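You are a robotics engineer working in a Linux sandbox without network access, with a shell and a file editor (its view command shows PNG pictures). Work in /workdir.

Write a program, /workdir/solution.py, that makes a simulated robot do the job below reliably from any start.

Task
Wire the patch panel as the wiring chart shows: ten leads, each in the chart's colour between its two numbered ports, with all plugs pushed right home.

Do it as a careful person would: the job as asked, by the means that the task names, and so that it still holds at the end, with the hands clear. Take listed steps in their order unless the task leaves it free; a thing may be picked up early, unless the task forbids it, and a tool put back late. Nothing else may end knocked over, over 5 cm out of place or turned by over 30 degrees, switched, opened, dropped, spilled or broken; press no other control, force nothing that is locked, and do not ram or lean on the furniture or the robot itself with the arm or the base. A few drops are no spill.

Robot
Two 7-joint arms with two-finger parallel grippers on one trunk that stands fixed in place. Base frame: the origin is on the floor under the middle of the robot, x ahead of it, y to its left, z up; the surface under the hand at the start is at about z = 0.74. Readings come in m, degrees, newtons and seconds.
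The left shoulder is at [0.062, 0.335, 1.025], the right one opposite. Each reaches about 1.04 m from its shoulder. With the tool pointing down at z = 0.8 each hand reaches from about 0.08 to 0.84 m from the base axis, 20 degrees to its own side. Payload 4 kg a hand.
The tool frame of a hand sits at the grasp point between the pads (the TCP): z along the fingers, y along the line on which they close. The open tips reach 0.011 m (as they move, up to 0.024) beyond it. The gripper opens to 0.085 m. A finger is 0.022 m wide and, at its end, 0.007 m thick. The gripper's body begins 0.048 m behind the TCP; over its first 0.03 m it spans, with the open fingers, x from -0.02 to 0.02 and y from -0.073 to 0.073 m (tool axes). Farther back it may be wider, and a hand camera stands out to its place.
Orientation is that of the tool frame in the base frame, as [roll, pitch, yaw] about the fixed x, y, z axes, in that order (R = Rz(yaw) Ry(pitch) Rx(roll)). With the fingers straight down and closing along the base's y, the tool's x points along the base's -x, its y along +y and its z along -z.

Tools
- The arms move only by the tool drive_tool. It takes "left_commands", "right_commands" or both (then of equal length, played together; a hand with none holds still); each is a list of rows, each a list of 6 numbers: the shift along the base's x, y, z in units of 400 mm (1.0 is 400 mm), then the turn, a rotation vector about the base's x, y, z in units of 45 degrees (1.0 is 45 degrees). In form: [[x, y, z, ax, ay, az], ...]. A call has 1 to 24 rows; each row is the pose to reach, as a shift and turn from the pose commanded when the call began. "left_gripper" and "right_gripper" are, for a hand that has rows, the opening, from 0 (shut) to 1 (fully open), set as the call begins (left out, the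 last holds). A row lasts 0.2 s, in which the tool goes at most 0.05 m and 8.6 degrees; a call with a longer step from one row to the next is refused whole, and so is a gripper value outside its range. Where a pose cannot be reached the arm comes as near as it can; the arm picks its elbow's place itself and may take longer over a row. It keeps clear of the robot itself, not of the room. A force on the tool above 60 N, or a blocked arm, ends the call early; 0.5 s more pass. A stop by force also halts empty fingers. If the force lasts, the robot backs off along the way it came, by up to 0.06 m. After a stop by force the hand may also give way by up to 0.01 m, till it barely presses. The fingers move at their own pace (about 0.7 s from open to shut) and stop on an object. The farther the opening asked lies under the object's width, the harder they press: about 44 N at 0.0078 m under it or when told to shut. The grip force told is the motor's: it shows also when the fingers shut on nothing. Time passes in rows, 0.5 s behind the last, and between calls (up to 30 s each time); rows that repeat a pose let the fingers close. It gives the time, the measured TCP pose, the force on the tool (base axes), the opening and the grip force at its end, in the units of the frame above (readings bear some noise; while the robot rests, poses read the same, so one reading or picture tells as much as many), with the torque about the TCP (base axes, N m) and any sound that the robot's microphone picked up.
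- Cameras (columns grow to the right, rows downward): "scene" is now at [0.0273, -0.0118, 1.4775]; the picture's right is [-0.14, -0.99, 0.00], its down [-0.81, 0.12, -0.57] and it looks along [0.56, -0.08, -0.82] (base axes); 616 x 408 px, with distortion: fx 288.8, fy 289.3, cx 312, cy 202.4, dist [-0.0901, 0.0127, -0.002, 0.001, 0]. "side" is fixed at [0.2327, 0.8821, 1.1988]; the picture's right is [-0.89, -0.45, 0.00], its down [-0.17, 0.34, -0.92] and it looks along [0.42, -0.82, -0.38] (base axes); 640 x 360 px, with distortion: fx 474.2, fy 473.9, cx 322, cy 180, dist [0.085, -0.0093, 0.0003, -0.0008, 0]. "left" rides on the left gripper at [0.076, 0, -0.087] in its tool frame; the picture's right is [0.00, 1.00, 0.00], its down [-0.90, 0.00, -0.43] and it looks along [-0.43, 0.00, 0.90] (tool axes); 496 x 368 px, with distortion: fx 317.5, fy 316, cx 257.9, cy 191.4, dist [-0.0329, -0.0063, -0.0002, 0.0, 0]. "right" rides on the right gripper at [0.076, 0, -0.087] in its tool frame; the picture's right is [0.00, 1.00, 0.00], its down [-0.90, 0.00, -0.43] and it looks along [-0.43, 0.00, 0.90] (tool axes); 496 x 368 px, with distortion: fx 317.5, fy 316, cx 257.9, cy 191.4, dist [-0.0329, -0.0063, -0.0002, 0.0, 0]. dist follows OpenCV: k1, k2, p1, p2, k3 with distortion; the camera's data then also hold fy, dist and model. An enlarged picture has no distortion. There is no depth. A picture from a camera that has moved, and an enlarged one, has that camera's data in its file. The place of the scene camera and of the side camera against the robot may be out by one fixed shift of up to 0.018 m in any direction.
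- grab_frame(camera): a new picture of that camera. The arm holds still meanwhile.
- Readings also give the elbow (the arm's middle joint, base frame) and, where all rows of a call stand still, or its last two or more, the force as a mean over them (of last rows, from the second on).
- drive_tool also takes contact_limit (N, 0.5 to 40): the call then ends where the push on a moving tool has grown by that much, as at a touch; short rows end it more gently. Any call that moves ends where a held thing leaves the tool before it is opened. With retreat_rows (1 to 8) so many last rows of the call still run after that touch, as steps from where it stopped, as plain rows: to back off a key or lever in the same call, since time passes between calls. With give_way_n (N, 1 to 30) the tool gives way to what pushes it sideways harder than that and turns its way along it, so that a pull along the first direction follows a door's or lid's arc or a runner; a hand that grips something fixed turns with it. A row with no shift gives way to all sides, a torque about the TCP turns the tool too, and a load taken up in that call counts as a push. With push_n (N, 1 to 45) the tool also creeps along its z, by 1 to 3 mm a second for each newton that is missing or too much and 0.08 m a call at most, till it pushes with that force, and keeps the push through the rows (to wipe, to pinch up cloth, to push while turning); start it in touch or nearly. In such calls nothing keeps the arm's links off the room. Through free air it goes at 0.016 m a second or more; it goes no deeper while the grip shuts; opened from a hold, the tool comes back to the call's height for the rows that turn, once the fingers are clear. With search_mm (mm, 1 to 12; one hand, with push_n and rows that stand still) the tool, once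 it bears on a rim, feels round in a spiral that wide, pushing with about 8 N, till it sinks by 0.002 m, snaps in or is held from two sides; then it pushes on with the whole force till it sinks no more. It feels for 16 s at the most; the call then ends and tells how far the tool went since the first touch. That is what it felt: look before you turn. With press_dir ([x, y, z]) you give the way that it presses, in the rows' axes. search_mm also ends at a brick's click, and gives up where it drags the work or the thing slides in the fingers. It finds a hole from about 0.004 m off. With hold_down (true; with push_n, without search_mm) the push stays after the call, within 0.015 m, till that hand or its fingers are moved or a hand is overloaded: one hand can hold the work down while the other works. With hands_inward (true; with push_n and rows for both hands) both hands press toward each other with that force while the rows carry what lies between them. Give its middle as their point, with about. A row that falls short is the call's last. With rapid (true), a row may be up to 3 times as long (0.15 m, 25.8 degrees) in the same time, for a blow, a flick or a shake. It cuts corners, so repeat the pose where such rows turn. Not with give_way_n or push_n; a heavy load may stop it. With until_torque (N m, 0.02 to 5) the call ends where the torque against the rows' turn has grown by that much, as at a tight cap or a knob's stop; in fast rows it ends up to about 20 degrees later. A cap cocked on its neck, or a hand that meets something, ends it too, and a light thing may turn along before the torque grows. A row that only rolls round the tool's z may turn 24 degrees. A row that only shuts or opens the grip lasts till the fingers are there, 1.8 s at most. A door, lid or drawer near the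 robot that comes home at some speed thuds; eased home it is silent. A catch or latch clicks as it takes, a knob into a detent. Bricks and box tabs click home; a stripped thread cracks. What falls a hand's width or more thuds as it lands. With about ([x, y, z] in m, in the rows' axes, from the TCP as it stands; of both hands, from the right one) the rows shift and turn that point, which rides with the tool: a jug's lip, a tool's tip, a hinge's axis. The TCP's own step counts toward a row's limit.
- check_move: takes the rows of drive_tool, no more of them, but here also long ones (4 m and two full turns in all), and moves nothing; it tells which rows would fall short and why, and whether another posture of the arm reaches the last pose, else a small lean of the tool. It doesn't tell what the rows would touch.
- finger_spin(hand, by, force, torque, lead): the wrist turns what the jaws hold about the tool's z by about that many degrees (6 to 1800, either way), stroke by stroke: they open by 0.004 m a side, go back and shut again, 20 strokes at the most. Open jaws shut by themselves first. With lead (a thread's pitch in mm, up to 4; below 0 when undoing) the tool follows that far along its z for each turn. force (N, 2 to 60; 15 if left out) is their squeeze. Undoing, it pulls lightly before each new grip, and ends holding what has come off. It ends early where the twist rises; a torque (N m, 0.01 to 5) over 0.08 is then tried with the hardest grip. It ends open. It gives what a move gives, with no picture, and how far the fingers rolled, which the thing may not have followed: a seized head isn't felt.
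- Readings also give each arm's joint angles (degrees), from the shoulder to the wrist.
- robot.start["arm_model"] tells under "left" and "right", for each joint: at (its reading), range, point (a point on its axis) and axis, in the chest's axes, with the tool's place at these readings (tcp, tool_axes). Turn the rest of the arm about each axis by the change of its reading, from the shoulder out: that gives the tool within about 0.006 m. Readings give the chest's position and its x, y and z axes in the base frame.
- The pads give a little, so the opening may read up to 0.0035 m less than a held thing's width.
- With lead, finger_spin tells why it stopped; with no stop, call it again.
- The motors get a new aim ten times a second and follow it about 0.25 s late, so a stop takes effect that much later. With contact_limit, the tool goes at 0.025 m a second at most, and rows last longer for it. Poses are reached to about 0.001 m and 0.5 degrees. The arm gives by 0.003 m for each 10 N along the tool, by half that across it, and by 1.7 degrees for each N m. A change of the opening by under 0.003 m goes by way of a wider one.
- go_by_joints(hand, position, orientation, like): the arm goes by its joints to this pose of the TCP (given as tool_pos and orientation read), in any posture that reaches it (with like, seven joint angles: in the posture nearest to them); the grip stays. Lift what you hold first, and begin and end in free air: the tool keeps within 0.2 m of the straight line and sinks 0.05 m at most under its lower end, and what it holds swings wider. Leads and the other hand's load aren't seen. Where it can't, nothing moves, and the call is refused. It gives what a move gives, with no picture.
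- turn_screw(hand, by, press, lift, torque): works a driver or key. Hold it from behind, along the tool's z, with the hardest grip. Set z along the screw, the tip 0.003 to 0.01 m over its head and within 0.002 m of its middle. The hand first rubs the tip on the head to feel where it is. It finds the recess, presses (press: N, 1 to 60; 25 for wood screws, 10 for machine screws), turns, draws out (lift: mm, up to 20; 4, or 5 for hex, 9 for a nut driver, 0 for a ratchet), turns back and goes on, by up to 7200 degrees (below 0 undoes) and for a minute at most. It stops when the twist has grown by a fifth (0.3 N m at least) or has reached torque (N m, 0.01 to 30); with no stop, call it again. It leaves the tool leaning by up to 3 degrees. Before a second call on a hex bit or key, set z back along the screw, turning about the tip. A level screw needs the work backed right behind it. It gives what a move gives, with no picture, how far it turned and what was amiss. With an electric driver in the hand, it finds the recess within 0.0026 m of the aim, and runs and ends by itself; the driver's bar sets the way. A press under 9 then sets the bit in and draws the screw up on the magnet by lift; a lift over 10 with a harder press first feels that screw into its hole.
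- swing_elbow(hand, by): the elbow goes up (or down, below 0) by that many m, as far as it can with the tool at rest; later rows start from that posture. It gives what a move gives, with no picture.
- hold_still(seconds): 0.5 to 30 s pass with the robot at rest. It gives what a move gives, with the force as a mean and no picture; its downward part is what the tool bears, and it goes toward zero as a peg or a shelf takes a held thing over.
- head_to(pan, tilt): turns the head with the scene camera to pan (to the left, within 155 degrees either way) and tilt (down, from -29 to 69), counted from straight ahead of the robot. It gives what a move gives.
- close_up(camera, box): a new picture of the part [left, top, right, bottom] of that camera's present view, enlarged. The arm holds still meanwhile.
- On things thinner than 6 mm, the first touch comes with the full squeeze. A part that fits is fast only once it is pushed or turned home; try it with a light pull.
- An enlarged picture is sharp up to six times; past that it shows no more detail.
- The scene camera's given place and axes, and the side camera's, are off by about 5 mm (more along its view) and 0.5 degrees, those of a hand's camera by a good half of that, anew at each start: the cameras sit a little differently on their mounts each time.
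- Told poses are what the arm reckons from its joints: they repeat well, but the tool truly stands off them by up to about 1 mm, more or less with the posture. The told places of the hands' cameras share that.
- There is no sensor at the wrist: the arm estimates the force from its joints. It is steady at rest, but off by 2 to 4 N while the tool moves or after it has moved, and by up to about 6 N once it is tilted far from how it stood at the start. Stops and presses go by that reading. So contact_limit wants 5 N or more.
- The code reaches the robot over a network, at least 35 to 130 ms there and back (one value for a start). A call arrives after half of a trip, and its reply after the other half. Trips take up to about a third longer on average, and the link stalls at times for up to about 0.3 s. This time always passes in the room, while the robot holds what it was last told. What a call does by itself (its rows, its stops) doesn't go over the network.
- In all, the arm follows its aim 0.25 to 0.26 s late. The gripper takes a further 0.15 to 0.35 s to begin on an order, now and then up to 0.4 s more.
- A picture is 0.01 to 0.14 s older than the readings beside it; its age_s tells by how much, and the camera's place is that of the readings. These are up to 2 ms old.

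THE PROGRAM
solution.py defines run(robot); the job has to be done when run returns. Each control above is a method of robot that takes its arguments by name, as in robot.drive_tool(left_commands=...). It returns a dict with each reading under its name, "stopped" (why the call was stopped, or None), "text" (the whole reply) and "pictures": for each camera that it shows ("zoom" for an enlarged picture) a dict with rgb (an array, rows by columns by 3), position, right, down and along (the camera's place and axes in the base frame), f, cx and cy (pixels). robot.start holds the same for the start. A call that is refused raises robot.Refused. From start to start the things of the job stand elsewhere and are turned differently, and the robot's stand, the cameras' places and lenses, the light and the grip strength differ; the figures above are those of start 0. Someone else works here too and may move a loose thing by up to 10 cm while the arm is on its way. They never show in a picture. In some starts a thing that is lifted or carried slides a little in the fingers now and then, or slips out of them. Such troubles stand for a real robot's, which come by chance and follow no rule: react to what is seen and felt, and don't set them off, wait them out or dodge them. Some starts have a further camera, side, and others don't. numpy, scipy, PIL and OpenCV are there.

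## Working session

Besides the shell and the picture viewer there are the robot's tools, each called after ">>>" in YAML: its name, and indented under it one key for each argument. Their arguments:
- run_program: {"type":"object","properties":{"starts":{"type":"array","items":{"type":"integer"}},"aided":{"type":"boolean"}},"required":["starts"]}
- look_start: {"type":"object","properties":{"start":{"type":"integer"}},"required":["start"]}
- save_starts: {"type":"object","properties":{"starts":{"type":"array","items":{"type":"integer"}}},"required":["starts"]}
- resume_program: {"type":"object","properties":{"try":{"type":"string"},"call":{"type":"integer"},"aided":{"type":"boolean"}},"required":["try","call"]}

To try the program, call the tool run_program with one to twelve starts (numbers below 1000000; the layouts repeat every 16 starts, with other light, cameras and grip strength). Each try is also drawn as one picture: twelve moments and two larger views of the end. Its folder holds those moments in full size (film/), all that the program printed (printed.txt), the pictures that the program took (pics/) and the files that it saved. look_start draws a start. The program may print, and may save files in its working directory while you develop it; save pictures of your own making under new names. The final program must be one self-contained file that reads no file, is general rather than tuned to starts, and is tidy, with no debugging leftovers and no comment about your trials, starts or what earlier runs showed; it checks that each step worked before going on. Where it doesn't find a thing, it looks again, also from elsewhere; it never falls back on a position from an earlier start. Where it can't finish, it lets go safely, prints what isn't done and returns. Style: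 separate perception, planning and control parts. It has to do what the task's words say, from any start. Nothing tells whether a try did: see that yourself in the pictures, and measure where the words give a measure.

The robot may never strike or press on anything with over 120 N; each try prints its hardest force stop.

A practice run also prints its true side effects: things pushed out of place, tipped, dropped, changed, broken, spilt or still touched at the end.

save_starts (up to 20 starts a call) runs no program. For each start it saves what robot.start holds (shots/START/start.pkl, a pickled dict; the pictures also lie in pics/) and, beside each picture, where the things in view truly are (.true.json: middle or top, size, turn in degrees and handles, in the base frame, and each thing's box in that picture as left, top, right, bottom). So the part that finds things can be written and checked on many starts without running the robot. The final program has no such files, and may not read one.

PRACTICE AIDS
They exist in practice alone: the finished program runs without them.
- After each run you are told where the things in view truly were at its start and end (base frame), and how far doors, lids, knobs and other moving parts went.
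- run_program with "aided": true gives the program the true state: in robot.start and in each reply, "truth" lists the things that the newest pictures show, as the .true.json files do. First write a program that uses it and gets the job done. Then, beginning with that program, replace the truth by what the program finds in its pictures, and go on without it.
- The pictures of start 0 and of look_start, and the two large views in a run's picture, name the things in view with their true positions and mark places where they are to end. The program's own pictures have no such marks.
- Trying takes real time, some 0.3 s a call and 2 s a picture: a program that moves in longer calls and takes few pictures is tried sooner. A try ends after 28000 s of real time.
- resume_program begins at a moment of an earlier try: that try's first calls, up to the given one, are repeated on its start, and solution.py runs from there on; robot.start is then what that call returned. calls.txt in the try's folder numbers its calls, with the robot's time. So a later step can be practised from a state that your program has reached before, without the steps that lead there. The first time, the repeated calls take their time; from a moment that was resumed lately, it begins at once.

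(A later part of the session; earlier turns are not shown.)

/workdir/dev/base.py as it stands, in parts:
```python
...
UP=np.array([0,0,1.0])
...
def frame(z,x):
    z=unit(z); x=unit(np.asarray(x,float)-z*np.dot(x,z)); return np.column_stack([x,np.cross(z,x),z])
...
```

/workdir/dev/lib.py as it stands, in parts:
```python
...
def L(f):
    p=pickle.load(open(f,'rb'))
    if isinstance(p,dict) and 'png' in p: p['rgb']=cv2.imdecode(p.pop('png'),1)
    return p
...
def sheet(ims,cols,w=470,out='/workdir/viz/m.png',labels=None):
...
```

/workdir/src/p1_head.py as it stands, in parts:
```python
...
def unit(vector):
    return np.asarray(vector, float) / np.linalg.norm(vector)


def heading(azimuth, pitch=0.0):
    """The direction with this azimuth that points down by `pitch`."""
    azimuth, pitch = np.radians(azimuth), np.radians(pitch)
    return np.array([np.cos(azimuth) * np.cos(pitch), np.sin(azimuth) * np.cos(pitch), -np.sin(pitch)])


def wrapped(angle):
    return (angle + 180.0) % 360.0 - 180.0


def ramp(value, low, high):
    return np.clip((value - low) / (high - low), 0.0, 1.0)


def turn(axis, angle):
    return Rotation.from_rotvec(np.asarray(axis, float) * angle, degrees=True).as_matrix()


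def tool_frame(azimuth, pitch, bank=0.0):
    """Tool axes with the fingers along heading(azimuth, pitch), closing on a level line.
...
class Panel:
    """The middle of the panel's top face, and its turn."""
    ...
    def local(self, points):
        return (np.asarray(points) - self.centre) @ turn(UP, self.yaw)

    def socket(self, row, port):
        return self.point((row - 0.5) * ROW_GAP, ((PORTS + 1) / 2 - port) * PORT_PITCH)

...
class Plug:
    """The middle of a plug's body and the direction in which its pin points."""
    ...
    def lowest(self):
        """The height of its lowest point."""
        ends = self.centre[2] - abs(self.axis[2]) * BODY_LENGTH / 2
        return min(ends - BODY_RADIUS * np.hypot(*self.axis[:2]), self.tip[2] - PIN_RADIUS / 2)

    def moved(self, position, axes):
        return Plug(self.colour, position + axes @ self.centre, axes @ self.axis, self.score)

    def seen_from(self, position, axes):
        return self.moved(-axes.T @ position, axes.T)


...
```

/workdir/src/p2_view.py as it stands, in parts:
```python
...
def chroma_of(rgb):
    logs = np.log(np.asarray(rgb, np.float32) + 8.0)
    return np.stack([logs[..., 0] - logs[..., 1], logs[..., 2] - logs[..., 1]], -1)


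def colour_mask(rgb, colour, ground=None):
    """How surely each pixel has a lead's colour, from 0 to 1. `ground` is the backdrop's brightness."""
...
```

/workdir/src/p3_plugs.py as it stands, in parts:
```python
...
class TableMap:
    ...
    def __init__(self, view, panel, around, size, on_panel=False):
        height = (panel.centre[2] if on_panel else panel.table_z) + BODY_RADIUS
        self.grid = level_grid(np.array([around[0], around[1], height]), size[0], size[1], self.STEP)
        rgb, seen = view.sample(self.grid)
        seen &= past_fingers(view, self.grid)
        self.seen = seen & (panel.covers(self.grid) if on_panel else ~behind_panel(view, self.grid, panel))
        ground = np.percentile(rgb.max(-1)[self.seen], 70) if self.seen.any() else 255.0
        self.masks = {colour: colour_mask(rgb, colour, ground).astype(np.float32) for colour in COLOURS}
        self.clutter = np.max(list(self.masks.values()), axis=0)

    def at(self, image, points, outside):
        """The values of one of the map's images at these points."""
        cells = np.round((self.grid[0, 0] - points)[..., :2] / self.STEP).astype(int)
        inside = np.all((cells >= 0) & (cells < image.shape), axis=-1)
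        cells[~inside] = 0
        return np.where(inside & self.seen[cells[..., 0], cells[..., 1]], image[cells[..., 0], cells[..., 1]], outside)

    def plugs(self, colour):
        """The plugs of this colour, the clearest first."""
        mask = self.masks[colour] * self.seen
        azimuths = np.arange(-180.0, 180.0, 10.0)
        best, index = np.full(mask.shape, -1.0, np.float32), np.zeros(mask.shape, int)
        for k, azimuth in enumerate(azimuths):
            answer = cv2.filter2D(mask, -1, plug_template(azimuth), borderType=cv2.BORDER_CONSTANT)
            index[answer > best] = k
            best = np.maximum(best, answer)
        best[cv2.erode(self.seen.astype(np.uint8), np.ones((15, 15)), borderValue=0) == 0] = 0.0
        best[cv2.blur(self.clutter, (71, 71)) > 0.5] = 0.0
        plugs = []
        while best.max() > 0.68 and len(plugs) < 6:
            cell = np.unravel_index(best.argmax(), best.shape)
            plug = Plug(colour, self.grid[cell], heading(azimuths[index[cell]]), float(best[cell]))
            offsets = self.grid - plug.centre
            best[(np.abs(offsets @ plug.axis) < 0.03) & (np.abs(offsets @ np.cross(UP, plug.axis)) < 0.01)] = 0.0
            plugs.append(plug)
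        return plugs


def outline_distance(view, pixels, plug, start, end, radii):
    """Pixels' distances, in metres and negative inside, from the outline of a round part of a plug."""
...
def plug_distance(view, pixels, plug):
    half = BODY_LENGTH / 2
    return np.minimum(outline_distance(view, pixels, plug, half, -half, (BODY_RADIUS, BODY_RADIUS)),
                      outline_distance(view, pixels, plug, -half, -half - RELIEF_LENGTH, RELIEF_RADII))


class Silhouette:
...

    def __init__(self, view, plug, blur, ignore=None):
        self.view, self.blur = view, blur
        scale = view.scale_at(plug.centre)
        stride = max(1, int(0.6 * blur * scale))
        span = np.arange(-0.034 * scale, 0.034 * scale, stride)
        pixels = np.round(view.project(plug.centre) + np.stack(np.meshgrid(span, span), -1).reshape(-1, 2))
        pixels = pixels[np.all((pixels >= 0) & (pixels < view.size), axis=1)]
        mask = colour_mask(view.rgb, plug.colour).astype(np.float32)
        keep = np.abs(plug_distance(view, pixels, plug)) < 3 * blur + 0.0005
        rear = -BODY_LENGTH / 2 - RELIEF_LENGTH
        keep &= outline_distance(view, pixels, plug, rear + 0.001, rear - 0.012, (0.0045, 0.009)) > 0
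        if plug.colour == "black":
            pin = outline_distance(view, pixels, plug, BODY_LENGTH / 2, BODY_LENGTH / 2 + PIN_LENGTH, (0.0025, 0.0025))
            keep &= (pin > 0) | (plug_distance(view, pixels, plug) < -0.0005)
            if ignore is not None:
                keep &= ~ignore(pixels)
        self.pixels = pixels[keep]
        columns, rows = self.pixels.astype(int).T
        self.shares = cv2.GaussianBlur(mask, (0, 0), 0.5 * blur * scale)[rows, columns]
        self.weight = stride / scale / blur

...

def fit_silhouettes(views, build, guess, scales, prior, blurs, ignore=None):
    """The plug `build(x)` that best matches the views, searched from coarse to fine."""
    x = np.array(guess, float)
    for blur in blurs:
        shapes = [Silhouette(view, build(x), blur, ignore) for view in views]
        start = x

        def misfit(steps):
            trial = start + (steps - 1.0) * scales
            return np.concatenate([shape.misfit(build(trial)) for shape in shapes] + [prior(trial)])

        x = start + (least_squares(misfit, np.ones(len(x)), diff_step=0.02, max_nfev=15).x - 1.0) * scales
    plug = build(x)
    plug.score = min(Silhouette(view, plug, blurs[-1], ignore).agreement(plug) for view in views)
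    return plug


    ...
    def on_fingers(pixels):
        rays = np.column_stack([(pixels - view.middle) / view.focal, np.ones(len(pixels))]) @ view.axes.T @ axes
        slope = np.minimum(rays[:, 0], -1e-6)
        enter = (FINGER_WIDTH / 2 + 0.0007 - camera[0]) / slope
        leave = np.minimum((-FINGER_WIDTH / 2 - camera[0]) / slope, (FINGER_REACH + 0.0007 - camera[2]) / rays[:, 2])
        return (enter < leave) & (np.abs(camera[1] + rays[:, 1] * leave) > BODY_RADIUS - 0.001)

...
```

View /workdir/viz/m.png

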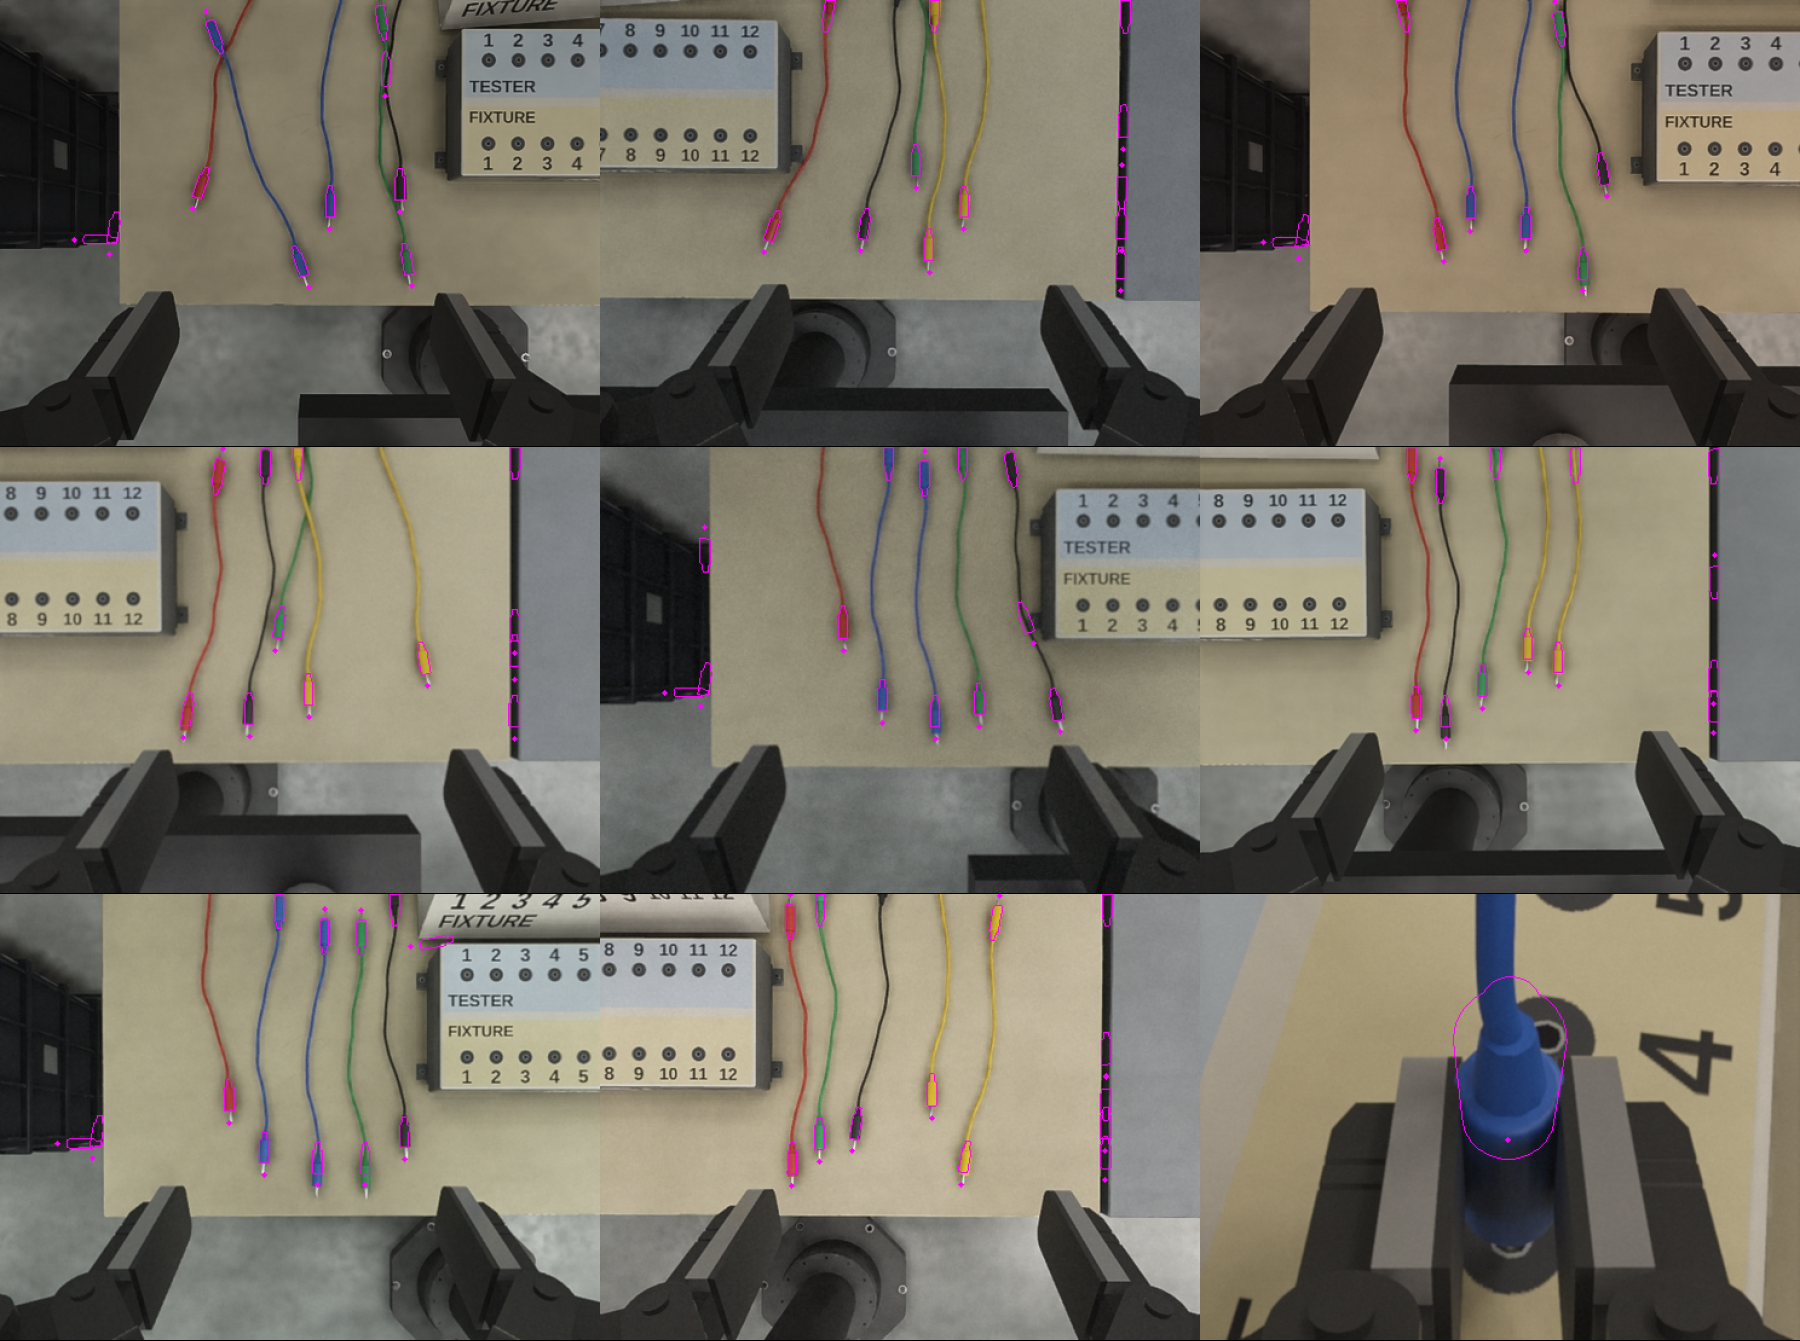

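```bash
cd /workdir; cat > dev/t4.py <<'E'
exec(open('/workdir/dev/lib.py').read())
g=L('runs/009_start0/g3.pkl'); im=g['rgb']
for r in range(130,330,12): print(r,[im[r,c].tolist() for c in (208,220,235,255,280,290,302)])
m=colour_mask(im,'blue')
ims=[im[...,::-1],np.dstack([m*255]*3)]
for f in ['004_start0/b%d'%i for i in (2,3,4,5)]+['005_start0/c%d'%i for i in(0,1)]:
    ims.append(L(f'runs/{f}.pkl')['rgb'][...,::-1])
sheet(ims,4)
E
python3 dev/t4.py
```

```text
130 [[163, 149, 117], [161, 149, 115], [30, 48, 85], [47, 79, 140], [46, 70, 121], [132, 128, 122], [61, 58, 57]]
142 [[50, 47, 43], [46, 69, 118], [31, 48, 86], [32, 54, 100], [42, 71, 127], [68, 95, 152], [50, 47, 45]]
154 [[42, 41, 43], [43, 62, 109], [29, 45, 83], [33, 53, 101], [41, 71, 128], [57, 87, 147], [48, 47, 52]]
166 [[43, 41, 38], [40, 61, 108], [28, 45, 82], [31, 53, 99], [39, 67, 123], [57, 87, 148], [51, 47, 44]]
178 [[42, 41, 37], [30, 47, 88], [32, 51, 95], [31, 52, 102], [51, 81, 142], [64, 80, 124], [50, 48, 45]]
190 [[44, 42, 39], [19, 27, 47], [41, 66, 119], [47, 75, 134], [55, 77, 126], [16, 21, 36], [51, 49, 47]]
202 [[46, 44, 41], [18, 23, 38], [25, 38, 67], [35, 52, 93], [16, 23, 36], [15, 17, 25], [51, 50, 48]]
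214 [[48, 45, 42], [15, 19, 27], [22, 30, 48], [32, 36, 48], [19, 22, 30], [14, 16, 23], [44, 42, 42]]
226 [[47, 46, 43], [13, 14, 17], [21, 24, 34], [32, 34, 41], [19, 22, 31], [14, 16, 19], [40, 38, 41]]
238 [[50, 48, 44], [13, 11, 16], [22, 24, 29], [30, 32, 37], [26, 28, 35], [13, 14, 16], [37, 36, 40]]
250 [[50, 46, 44], [21, 23, 27], [26, 27, 32], [35, 36, 42], [32, 35, 40], [32, 31, 30], [38, 37, 41]]
262 [[50, 48, 45], [39, 46, 62], [27, 27, 33], [34, 36, 44], [42, 45, 55], [45, 48, 58], [38, 38, 39]]
274 [[50, 48, 45], [48, 47, 50], [33, 40, 54], [39, 43, 57], [46, 51, 67], [54, 54, 60], [40, 38, 40]]
286 [[53, 50, 47], [45, 43, 42], [39, 40, 49], [40, 47, 65], [52, 51, 52], [51, 49, 47], [40, 38, 40]]
298 [[57, 54, 49], [40, 37, 35], [38, 36, 35], [114, 111, 107], [53, 51, 50], [55, 52, 52], [39, 38, 36]]
310 [[59, 56, 50], [43, 40, 34], [36, 34, 32], [51, 50, 48], [51, 50, 49], [53, 51, 51], [39, 37, 34]]
322 [[58, 55, 48], [102, 92, 70], [41, 38, 36], [51, 48, 48], [58, 55, 48], [153, 138, 109], [47, 44, 38]]
```

View /workdir/viz/m.png

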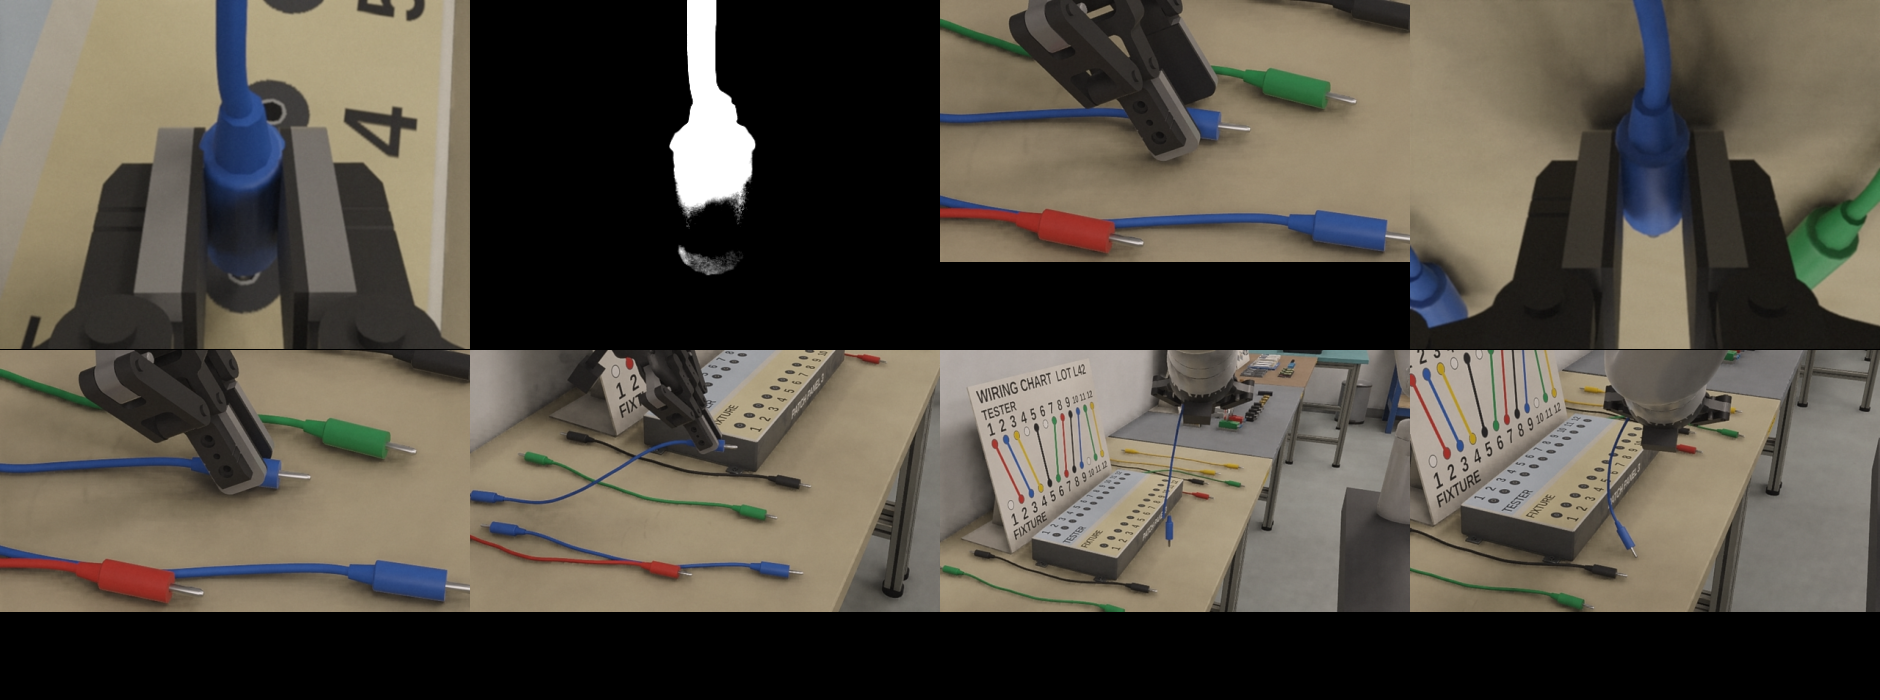

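```bash
cd /workdir; python3 - <<'E'
s=open('src/p3_plugs.py').read()
s=s.replace("""        self.clutter = np.max(list(self.masks.values()), axis=0)
""","""        self.clutter = np.max(list(self.masks.values()), axis=0)
        self.surface = self.seen if on_panel else self.table_top(rgb)

    def table_top(self, rgb):
        \"\"\"The hull of what has the commonest colour: that leaves out the floor and the table's edges.\"\"\"
        top = np.zeros(self.seen.shape, np.uint8)
        bright = self.seen & (self.clutter < 0.1)
        if bright.any():
            chroma = cv2.blur(chroma_of(rgb), (3, 3))
            bare = bright & (np.linalg.norm(chroma - np.median(chroma[bright], axis=0), axis=-1) < 0.07)
            patches = cv2.findNonZero(cv2.morphologyEx(bare.astype(np.uint8), cv2.MORPH_OPEN, np.ones((9, 9))))
            if patches is not None:
                cv2.fillConvexPoly(top, cv2.convexHull(patches), 1)
        return top > 0
""")
s=s.replace("mask = self.masks[colour] * self.seen\n","mask = np.where(self.seen, self.masks[colour], 0.4).astype(np.float32)\n")
s=s.replace("cv2.erode(self.seen.astype(np.uint8), np.ones((15, 15)), borderValue=0) == 0]","cv2.erode((self.seen & self.surface).astype(np.uint8), np.ones((11, 11)), borderValue=0) == 0]")
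s=s.replace("best[cv2.blur(self.clutter, (71, 71)) > 0.5] = 0.0","best[cv2.blur(self.clutter * self.seen, (71, 71)) > 0.5] = 0.0")
s=s.replace("""    def __init__(self, view, plug, blur, ignore=None):""","""    def __init__(self, view, plug, blur, on_fingers=None):""")
s=s.replace("""        if plug.colour == "black":
            pin = outline_distance(view, pixels, plug, BODY_LENGTH / 2, BODY_LENGTH / 2 + PIN_LENGTH, (0.0025, 0.0025))
            keep &= (pin > 0) | (plug_distance(view, pixels, plug) < -0.0005)
            if ignore is not None:
                keep &= ~ignore(pixels)
""","""        if on_fingers is not None:
            value = view.rgb.max(-1).astype(np.float32)
            mask = np.maximum(mask, ramp(value / np.percentile(value, 80), 0.75, 0.55))
            keep &= ~on_fingers(pixels)
        elif plug.colour == "black":
            pin = outline_distance(view, pixels, plug, BODY_LENGTH / 2, BODY_LENGTH / 2 + PIN_LENGTH, (0.0025, 0.0025))
            keep &= (pin > 0) | (plug_distance(view, pixels, plug) < -0.0005)
""")
s=s.replace("blurs, ignore=None):","blurs, on_fingers=None):").replace("blur, ignore)","blur, on_fingers)").replace("blurs[-1], ignore)","blurs[-1], on_fingers)")
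open('src/p3_plugs.py','w').write(s)
E
cat > src/p5_plan.py <<'E'
# ======================================================================================
# Planning
# ======================================================================================

# A plug that is to be inserted is gripped with the fingers at a slant to its pin. The hand can
# then pick it off the table, and it leans to one side, clear of the panel, when the pin points down.
SLANT = 60.0
LEAN_AZIMUTH = 100.0
PICK_OPENING, RELEASE_OPENING = 0.028, 0.021
STRIP = -PANEL_DEPTH / 2 - 0.08

# Spheres round the hand, its camera and the wrist: x, y, z in the tool frame, and radius.
HAND_SHAPE = np.array([
    [0.085, 0.0, -0.105, 0.027], [0.0, 0.045, -0.06, 0.02], [0.0, -0.045, -0.06, 0.02],
    [0.0, 0.026, -0.025, 0.014], [0.0, -0.026, -0.025, 0.014], [0.0, 0.0, -0.10, 0.045],
    [-0.04, 0.0, -0.12, 0.025], [0.06, 0.025, -0.16, 0.028], [0.06, -0.025, -0.16, 0.028],
    [0.0, 0.0, -0.16, 0.05], [0.0, 0.0, -0.23, 0.05], [0.0, 0.0, -0.31, 0.05]])


class Kinematics:
    """One arm's joints, from the robot's own model of it."""

    def __init__(self, start, hand):
        model, chest = start["arm_model"][hand], np.array(start["chest axes"]).T
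        origin = np.array(start["chest position"])
        self.zero, self.limits = np.array(model["at"]), np.array(model["range"])
        self.points = np.array(model["point"]) @ chest.T + origin
        self.hinges = np.array([unit(chest @ axis) for axis in model["axis"]])
        self.tcp = chest @ model["tcp"] + origin
        self.tool = Rotation.from_matrix(chest @ np.array(model["tool_axes"]).T).as_matrix()
        self.elbow_way = heading(90.0 * SIDES[hand], -50.0)

    def forward(self, joints):
        """The tool's position and axes, and each joint's place and direction."""
        turns = Rotation.from_rotvec(self.hinges * (joints - self.zero)[:, None], degrees=True).as_matrix()
        rotation, shift, points, hinges = np.eye(3), np.zeros(3), [], []
        for point, hinge, joint_turn in zip(self.points, self.hinges, turns):
            points.append(rotation @ point + shift)
            hinges.append(rotation @ hinge)
            shift = shift + rotation @ (point - joint_turn @ point)
            rotation = rotation @ joint_turn
        return rotation @ self.tcp + shift, rotation @ self.tool, np.array(points), np.array(hinges)

    def posture(self, pose):
        """Joint angles for a pose, with the elbow up and out; None if it is at the end of the arm's range."""
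        joints = np.array([0.0, 35.0, 0.0, 80.0, 0.0, 65.0, 0.0])
        for step in range(50):
            position, axes, points, hinges = self.forward(joints)
            error = np.r_[pose[0] - position, 0.3 * Rotation.from_matrix(pose[1] @ axes.T).as_rotvec()]
            jacobian = np.vstack([np.cross(hinges, position - points).T, 0.3 * hinges.T])
            inverse = jacobian.T @ np.linalg.inv(jacobian @ jacobian.T + 1e-4 * np.eye(6))
            swing = np.r_[np.cross(hinges[:3], points[3] - points[:3]) @ self.elbow_way, np.zeros(4)]
            change = inverse @ error + (np.eye(7) - inverse @ jacobian) @ swing * (3.0 if step < 45 else 0.0)
            joints += np.degrees(change * min(1.0, 0.3 / (np.abs(change).max() + 1e-9)))
        joints = wrapped(joints)
        room = np.minimum(joints - self.limits[:, 0], self.limits[:, 1] - joints).min()
        return joints if np.linalg.norm(error) < 0.002 and room > 5.0 else None


def clearance(pose, panel, filled=()):
    """The room between the hand and the table, the panel, the chart and the inserted plugs."""
    centres, radii = panel.local(pose[0] + HAND_SHAPE[:, :3] @ pose[1].T), HAND_SHAPE[:, 3]

    def to_box(points, low, high):
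        return np.linalg.norm(np.maximum(0.0, np.maximum(np.subtract(low, points), np.subtract(points, high))), axis=1)

    corner = np.array([PANEL_DEPTH / 2, PANEL_WIDTH / 2, 0.0])
    upright = centres - np.outer(centres[:, 2] + PANEL_HEIGHT, [1 / np.tan(np.radians(CHART_LEAN)), 0, 0])
    gaps = [centres[:, 2] + PANEL_HEIGHT, to_box(centres, -corner - UP, corner),
            to_box(upright, [0.10, -0.235, -1.0], [0.3, 0.235, 0.27])]
    for row, port in filled:
        foot = panel.local(panel.socket(row, port))
        gaps.append(to_box(centres, foot, foot + UP * (BODY_LENGTH + RELIEF_LENGTH)) - BODY_RADIUS)
    return (np.min(gaps, axis=0) - radii).min()


def plan_order(links):
    """Which hand does which link, and in what order.

    The work goes from the middle of the panel outwards, so that each hand leans over empty ports."""
    links = sorted(links, key=lambda link: sum(link.ports))
    half = len(links) // 2
    left, right = [("left", link) for link in links[half - 1::-1]], [("right", link) for link in links[half:]]
    return left[:1] + right + left[1:]


def viewpoint(target, azimuth, pitch, distance, aside=0.0):
    """The pose from which the hand camera sees `target` above the fingers."""
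    axes = tool_frame(azimuth, pitch)
    camera = target - heading(azimuth, pitch - CAMERA_TILT + 12.0) * distance + axes[:, 1] * aside
    return camera - axes @ CAMERA_PLACE, axes


@dataclass
class Grasp:
    """Where the hand goes to grip a plug, and where the plug then is in the tool frame."""
    pose: tuple
    held: Plug

    def footprint(self, plug):
        """Points on the way of the fingers' lowest parts as they come down and close."""
        ahead, aside = heading(plug.azimuth), heading(plug.azimuth + 90.0)
        corners = [self.pose[0] + self.pose[1] @ [x * FINGER_WIDTH / 2, 0.0, FINGER_REACH] for x in (-1, 1)]
        low = min(corners, key=lambda corner: corner[2])
        level = abs(corners[0][2] - corners[1][2]) < 0.004
        middle, span = (np.mean(corners, axis=0), 0.013) if level else (low + ahead * 0.002, 0.007)
        offsets = np.arange(BODY_RADIUS + 0.0025, PICK_OPENING / 2 + FINGER_THICKNESS + 0.002, 0.001)
        return np.array([middle + ahead * a + aside * b
                         for a in np.arange(-span, span, 0.001) for b in np.r_[-offsets, offsets]])


def slanted_grasp(plug):
    """The grasp for inserting. The body sticks out beyond the fingers, so that it can be pushed home."""
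    axes = tool_frame(plug.azimuth, plug.pitch + SLANT)
    axis = axes.T @ plug.axis
    under = np.cross([0, 1, 0], axis)
    corner = np.array([FINGER_WIDTH / 2, 0.0, FINGER_REACH])
    face = axis * ((corner * [-1, 1, 1]) @ axis + 0.004) + under * (corner @ under - 0.0047)
    held = Plug(plug.colour, face - axis * BODY_LENGTH / 2, axis)
    return Grasp((plug.centre - axes @ held.centre, axes), held)


def upright_grasp(plug, support_z, deep):
    """The grasp for moving a plug. A shallow one closes above any cable that lies beside the plug."""
    azimuth = plug.azimuth if abs(wrapped(plug.azimuth - 180.0)) < 110.0 else plug.azimuth + 180.0
    axes = tool_frame(azimuth, 90.0)
    ends = max(plug.centre[2] - (0.0045 if deep else 0.0017), support_z + 0.0012)
    position = np.array([*plug.centre[:2], ends + FINGER_REACH])
    return Grasp((position, axes), plug.seen_from(position, axes))


def holding(held, tip, axes):
    """The pose with these axes that brings the held plug's tip to a point."""
    return tip - axes @ held.tip, axes


def raised(pose, height):
    return pose[0] + UP * height, pose[1]


def lift_path(pose, held, panel):
    """Lifts a lead clear of the table and brings it to hang over the strip in front of the panel."""
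    left = panel.local(pose[0])[1]
    hanging = panel.point(STRIP, np.clip(left, -0.33, 0.33), 0.245)
    return [raised(pose, 0.03), raised(pose, 0.16), holding(held, hanging, pose[1])]


def laying_path(held, panel, port, side):
    """Takes a hanging lead to a TESTER socket so that its other plug comes to lie in front of the panel."""
    left = panel.local(panel.socket(TESTER, port))[1]
    stations = ((STRIP, 0.14, 0.245, 110.0, 85.0, 0.0), (STRIP + 0.005, 0.11, 0.215, 90.0, 115.0, 10.0),
                (STRIP + 0.01, 0.10, 0.185, 85.0, 145.0, 20.0), (STRIP + 0.05, 0.085, 0.115, 85.0, 150.0, 20.0),
                (-0.01, 0.045, 0.055, 92.0, 150.0, 10.0))
    return [holding(held, panel.point(ahead, left + side * aside, up),
                    tool_frame(panel.yaw + side * azimuth, pitch, -side * bank))
            for ahead, aside, up, azimuth, pitch, bank in stations]


def closing_path(pose, held, panel, port, side):
    """Takes a lead's second plug from the table to just before its FIXTURE socket."""
    left = panel.local(panel.socket(FIXTURE, port))[1]
    stations = ((-0.125, 0.04, 0.025, 150.0, 105.0), (-0.09, 0.025, 0.035, 120.0, 145.0))
    return [raised(pose, 0.025)] + [
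        holding(held, panel.point(ahead, left + side * aside, up), tool_frame(panel.yaw + side * azimuth, pitch))
        for ahead, aside, up, azimuth, pitch in stations]


def plugging_axes(held, panel, side):
    """The tool axes that point the held plug straight down."""
    slant = np.degrees(np.arctan2(-held.axis[0], held.axis[2]))
    return tool_frame(panel.yaw + side * LEAN_AZIMUTH, 90.0 + np.clip(slant, 40.0, SLANT + 6.0))


def staging_path(pose, held, panel, side):
    """Lays a hanging lead straight along the front of the panel, where either hand can take it."""
    swing = wrapped(panel.yaw + side * 90.0 - np.degrees(np.arctan2(*pose[1][1::-1, 1])) - 90.0)
    axes = turn(UP, swing) @ pose[1]
    if (axes @ held.axis)[1] * side < 0:
        axes = turn(UP, 180.0) @ axes
    axes = turn(axes[:, 1], np.degrees(np.arcsin((axes @ held.axis)[2])) * np.sign(axes[:, 1] @ np.cross(UP, axes @ held.axis))) @ axes
    stations = ((-0.06, 0.245), (-0.03, 0.19), (0.04, 0.12), (0.12, 0.03), (0.16, -0.02))
    return [holding(held, panel.point(STRIP, side * left, up), axes) for left, up in stations]


def rows_through(start, poses, step, swing=7.0):
    """Poses at small, even intervals along straight lines from `start` through `poses`."""
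    rows = []
    for (first, first_axes), (last, last_axes) in zip([start] + poses, poses):
        rotation = Rotation.from_matrix(last_axes @ first_axes.T).as_rotvec(degrees=True)
        count = max(1, int(np.ceil(max(np.linalg.norm(last - first) / step, np.linalg.norm(rotation) / swing))))
        rows += [(first + (last - first) * k / count, turn(rotation, k / count) @ first_axes)
                 for k in range(1, count + 1)]
    return rows


E
cat > dev/kin.py <<'E'
exec(open('/workdir/dev/lib.py').read())
start=pickle.load(open('/workdir/shots/0/start.pkl','rb'))
def track(K,q,poses):
    p,R=K.forward(q)[:2]; Q=[q]
    for pose in rows_through((p,R),poses,0.015,3.5):
        q=q.copy()
        for it in range(3):
            p,R,P,X=K.forward(q); e=np.r_[pose[0]-p,0.3*Rotation.from_matrix(pose[1]@R.T).as_rotvec()]
            J=np.vstack([np.cross(X,p-P).T,0.3*X.T]); q+=np.degrees(J.T@np.linalg.solve(J@J.T+1e-4*np.eye(6),e))
        Q.append(q)
    return np.array(Q)
def summ(Q): return np.r_[np.abs(Q).max(0),np.abs(Q[:,1]).min(),np.abs(np.diff(Q,axis=0)).max()]
if __name__=='__main__':
  for hand,s in SIDES.items():
    K=Kinematics(start,hand)
    if len(sys.argv)>1: K.elbow_way=heading(90*s,-float(sys.argv[1]))
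    res={'first':[],'second':[],'stage':[]}
    for xc in (0.477,0.637):
      for yc in (-0.07,0.2):
        P=Panel(np.array([xc,yc,0.785]),0.0)
        for port,pl in (((7,(-0.19,0.25,180)),(7,(-0.08,0.3,200)),(1,(-0.08,0.48,160)),(2,(-0.19,0.42,195)),(3,(-0.16,0.14,90))) if s>0 else ((8,(-0.19,0.25,180)),(8,(-0.08,0.3,200)),(12,(-0.08,0.48,160)),(12,(-0.19,0.42,195)),(10,(-0.16,0.14,90)))):
            plug=Plug('red',P.point(pl[0],pl[1]*s,-0.039),heading(pl[2]*s)); g=slanted_grasp(plug)
            q=K.posture(raised(g.pose,0.06))
            if q is None: print('no posture',hand,xc,yc,pl); continue
            R=plugging_axes(g.held,P,s)
            path=[g.pose]+lift_path(g.pose,g.held,P)+laying_path(g.held,P,port,s)+[holding(g.held,P.socket(1,port),R)]
            Q=track(K,q,path); res['first'].append(summ(Q))
            if summ(Q)[[0,2,4,6]].max()>165 or summ(Q)[3]>142 or summ(Q)[8]>15: print(hand,xc,yc,port,pl,summ(Q).round(),Q[0].round(),Q[-1].round())
            p2=Plug('red',P.point(-0.14,P.local(P.socket(1,port))[1]+0.02*s,-0.03),heading(165*s,28)); g2=slanted_grasp(p2)
            q=K.posture(raised(g2.pose,0.06))
            if q is None: print('no posture 2',hand,xc,yc,pl); continue
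            Q=track(K,q,[g2.pose]+closing_path(g2.pose,g2.held,P,port,s)+[holding(g2.held,P.socket(0,port),R)]); res['second'].append(summ(Q))
            if pl[2]!=90:
                Q=track(K,K.posture(raised(g.pose,0.06)),[g.pose]+lift_path(g.pose,g.held,P)+staging_path(g.pose,g.held,P,s)); res['stage'].append(summ(Q))
    for k,v in res.items(): v=np.array(v); print(hand,k,v.max(0).round(),'minj2',v[:,7].min().round())
E
python3 dev/kin.py
```

```text
left 0.477 -0.07 3 (-0.16, 0.14, 90) [ 44.  54.  33. 139.  94. 109. 191.   0.   8.] [ 42.  47. -28.  94.  33.  76.   5.] [  6.  52.   8. 113. -94.  64. 163.]
left first [109. 114. 133. 140. 116. 132. 191.  39.  12.] minj2 0.0
left second [103. 103.  95. 153. 205.  93. 130.  49.  29.] minj2 21.0
left stage [1270. 2906. 1814. 6473. 2437. 2713. 3104.   50. 3399.] minj2 25.0
right 0.477 -0.07 10 (-0.16, 0.14, 90) [ 43.  53.  50. 126.  71. 101. 185.   0.   6.] [ 20.  42. -40. 117.  45.  68.  -0.] [-20.  53.  -2. 109. -71.  63. 160.]
right 0.477 0.2 10 (-0.16, 0.14, 90) [ 62.  62.  25. 141. 106. 126. 191.   0.  12.] [ 56.  57. -19.  66.  26.  89.  11.] [  14.   53.   -6.  109. -106.   49.  162.]
right 0.637 0.2 10 (-0.16, 0.14, 90) [ 72.  99. 105. 113.  79. 149.  77.  47.  66.] [ 47.  71. -24.  36.  37. 103.  29.] [-16.  99. -95.  73.  66.  39.  40.]
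right first [ 94. 113. 133. 141. 106. 149. 191.  47.  66.] minj2 0.0
right second [ 90. 101.  94. 153. 212.  92. 138.  44.  33.] minj2 21.0
right stage [4246. 1685. 3992. 4768. 3675. 2913. 4420.   51. 3179.] minj2 14.0
```

```bash
cd /workdir; python3 - <<'E'
s=open('src/p5_plan.py').read()
a=s.index('def lift_path'); b=s.index('def laying_path')
s=s[:a]+'''def azimuth_of(axes):
    return np.degrees(np.arctan2(-axes[0, 1], axes[1, 1]))


def lift_path(pose, held, panel):
    """Lifts a lead clear of the table and brings it to hang over the strip in front of the panel."""
    hanging = panel.point(STRIP, np.clip(panel.local(pose[0])[1], -0.33, 0.33), 0.245)
    axes = tool_frame(azimuth_of(pose[1]), 85.0)
    return [raised(pose, 0.03), (pose[0] + UP * 0.16, axes), holding(held, hanging, axes)]


'''+s[b:]
s=s.replace("((-0.125, 0.04, 0.025, 150.0, 105.0), (-0.09, 0.025, 0.035, 120.0, 145.0))","((-0.12, 0.04, 0.03, 120.0, 95.0), (-0.085, 0.025, 0.035, 100.0, 135.0))")
a=s.index('def staging_path'); b=s.index('def rows_through')
s=s[:a]+'''def staging_path(held, panel, side):
    """Lays a hanging lead straight along the front of the panel, where either hand can take it."""
    axes = tool_frame(panel.yaw - 90.0 * side * np.sign(held.axis[0]), 90.0)
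    level = held.moved(np.zeros(3), axes)
    down = level.centre[2] - level.lowest() - PANEL_HEIGHT + 0.001
    stations = ((-0.08, 0.235, 30.0), (-0.05, 0.18, 25.0), (0.03, 0.11, 15.0), (0.11, 0.02, 0.0), (0.145, down, 0.0))
    poses = []
    for left, up, tilt in stations:
        tilted = turn(heading(panel.yaw), -side * tilt) @ axes
        poses.append((panel.point(STRIP, side * left, up) - tilted @ held.centre, tilted))
    return poses


'''+s[b:]
open('src/p5_plan.py','w').write(s)
s=open('dev/kin.py').read()
a=s.index("if __name__")
s=s[:a]+'''if __name__=='__main__':
  for hand,s in SIDES.items():
    K=Kinematics(start,hand)
    if len(sys.argv)>1: K.elbow_way=heading(90*s,-float(sys.argv[1]))
    res={}
    def go(name,path,tag):
        q=K.posture(path[0])
        if q is None: print('no posture',name,hand,tag); return
        Q=track(K,q,path[1:]); r=summ(Q); res.setdefault(name,[]).append(r)
        if r[[0,2,4,6]].max()>165 or r[3]>142 or r[8]>15 or r[1]>120 or r[5]>114: print(name,hand,tag,r.round(),Q[0].round(),Q[-1].round())
    for xc in (0.477,0.637):
      for yc in (-0.07,0.2):
        P=Panel(np.array([xc,yc,0.785]),0.0)
        for port,pl in (((7,(-0.19,0.25,180)),(7,(-0.08,0.3,200)),(1,(-0.08,0.48,160)),(2,(-0.19,0.42,195)),(3,(-0.16,0.14,90))) if s>0 else ((8,(-0.19,0.25,180)),(8,(-0.08,0.3,200)),(12,(-0.08,0.48,160)),(12,(-0.19,0.42,195)),(10,(-0.16,0.14,90)))):
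            plug=Plug('red',P.point(pl[0],pl[1]*s,-0.039),heading(pl[2]*s)); g=slanted_grasp(plug); tag=(xc,yc,port,pl)
            R=plugging_axes(g.held,P,s)
            go('lift',[raised(g.pose,0.06),g.pose]+lift_path(g.pose,g.held,P),tag)
            go('lay',laying_path(g.held,P,port,s)+[holding(g.held,P.socket(1,port),R)],tag)
            p2=Plug('red',P.point(-0.14,P.local(P.socket(1,port))[1]+0.02*s,-0.03),heading(165*s,28)); g2=slanted_grasp(p2)
            go('second',[raised(g2.pose,0.06),g2.pose]+closing_path(g2.pose,g2.held,P,port,s)+[holding(g2.held,P.socket(0,port),R)],tag)
            u=upright_grasp(plug,0.74,True)
            go('ulift',[raised(u.pose,0.06),u.pose]+lift_path(u.pose,u.held,P),tag)
        for az in (180,0):
            u=upright_grasp(Plug('red',P.point(-0.1,0.3*s,-0.039),heading(az)),0.74,True); sp=staging_path(u.held,P,s); go('stage',sp,(xc,yc,az))
            assert u.held.moved(*sp[-1]).axis[1]*s>0.9
    for k,v in res.items(): v=np.array(v); print(hand,k,v.max(0).round(),'minj2',v[:,7].min().round())
'''
open('dev/kin.py','w').write(s)
E
python3 dev/kin.py
```

```text
lay left (0.477, -0.07, 7, (-0.19, 0.25, 180)) [ 31.  61.  68. 140. 102.  88. 196.   1.  12.] [ 15.  24. -52.  83.  19.  88.   3.] [  -7.   61.  -37.  108. -102.   25.  172.]
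lay left (0.477, -0.07, 7, (-0.08, 0.3, 200)) [ 31.  61.  68. 140. 102.  88. 196.   1.  12.] [ 15.  24. -52.  83.  19.  88.   3.] [  -7.   61.  -37.  108. -102.   25.  172.]
lay left (0.477, -0.07, 1, (-0.08, 0.48, 160)) [ 42.  53.  58. 134.  78.  81. 184.   1.   7.] [-31.   3. -58. 102.   6.  81.  42.] [-17.  53. -13. 112. -78.  51. 161.]
no posture ulift left (0.477, -0.07, 2, (-0.19, 0.42, 195))
stage left (0.477, -0.07, 0) [ 28.  38.  51. 122.  33.  42. 167.  24.   3.] [  15.   24.  -51.   96.    5.   42. -152.] [  28.   38.  -22.  122.   33.   26. -167.]
lay left (0.477, 0.2, 1, (-0.08, 0.48, 160)) [ 74.  60.  26. 105.  41.  97. 170.   0.   5.] [-53.   1. -26. 102.   6.  76.  95.] [-48.  60. -15.  88. -41.  71. 144.]
lay left (0.477, 0.2, 2, (-0.19, 0.42, 195)) [ 45.  58.  27. 109.  63. 104. 189.   0.   5.] [-14.  -2.   7. 105.   5.  77.  89.] [-25.  58.  17.  94. -63.  86. 159.]
lay left (0.477, 0.2, 3, (-0.16, 0.14, 90)) [ 23.  64.  71. 114.  77. 112. 204.   0.  10.] [ 23.  -5.  35. 107.   8.  78.  80.] [ -7.  64.  43.  98. -77. 103. 167.]
stage left (0.477, 0.2, 0) [ 63.  33.  58. 142.  63.  59.  90.   0.   6.] [ 63.  -6.  50. 121. -29.  59. -90.] [ 19.  33.  31. 142. -63.  18. -21.]
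left lift [ 89.  81. 112. 133.  70. 108.  59.  38.   8.] minj2 7.0
left lay [121. 101. 127. 140. 102. 112. 204.  40.  12.] minj2 0.0
left second [ 88. 104.  97. 134.  88.  73.  81.  53.   9.] minj2 37.0
left ulift [ 92.  64. 110. 140.  79.  95. 106.  40.   5.] minj2 16.0
left stage [ 63.  48.  74. 142.  63.  62. 167.  38.   6.] minj2 0.0
lay right (0.477, -0.07, 8, (-0.19, 0.25, 180)) [ 24.  52.  31. 133.  83.  81. 190.   0.   7.] [ -8.   0. -31. 103.   4.  80.  46.] [ -6.  52.   6. 112. -83.  66. 163.]
no posture ulift right (0.477, -0.07, 8, (-0.19, 0.25, 180))
lay right (0.477, -0.07, 8, (-0.08, 0.3, 200)) [ 24.  52.  31. 133.  83.  81. 190.   0.   7.] [ -8.   0. -31. 103.   4.  80.  46.] [ -6.  52.   6. 112. -83.  66. 163.]
stage right (0.477, -0.07, 0) [ 31.  35.  86. 136.  55.  43. 169.  24.   4.] [ -31.   24.  -86.  111.    7.   43. -144.] [   3.   35.  -28.  136.   55.   20. -169.]
lay right (0.477, 0.2, 10, (-0.16, 0.14, 90)) [ 31.  61.  67. 140. 103.  88. 196.   1.  12.] [ 16.  24. -51.  82.  19.  88.   3.] [  -7.   61.  -38.  108. -103.   24.  172.]
right lift [ 88.  75.  91. 126.  57. 108.  71.  48.   7.] minj2 8.0
right lay [122. 104. 119. 140. 103. 102. 196.  36.  12.] minj2 0.0
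right second [ 76. 103.  95. 134.  74.  74.  70.  54.   7.] minj2 37.0
right ulift [ 92.  60.  97. 141.  77. 103. 121.  48.   6.] minj2 16.0
right stage [ 48.  54.  87. 136.  56.  64. 169.  47.   4.] minj2 24.0
```

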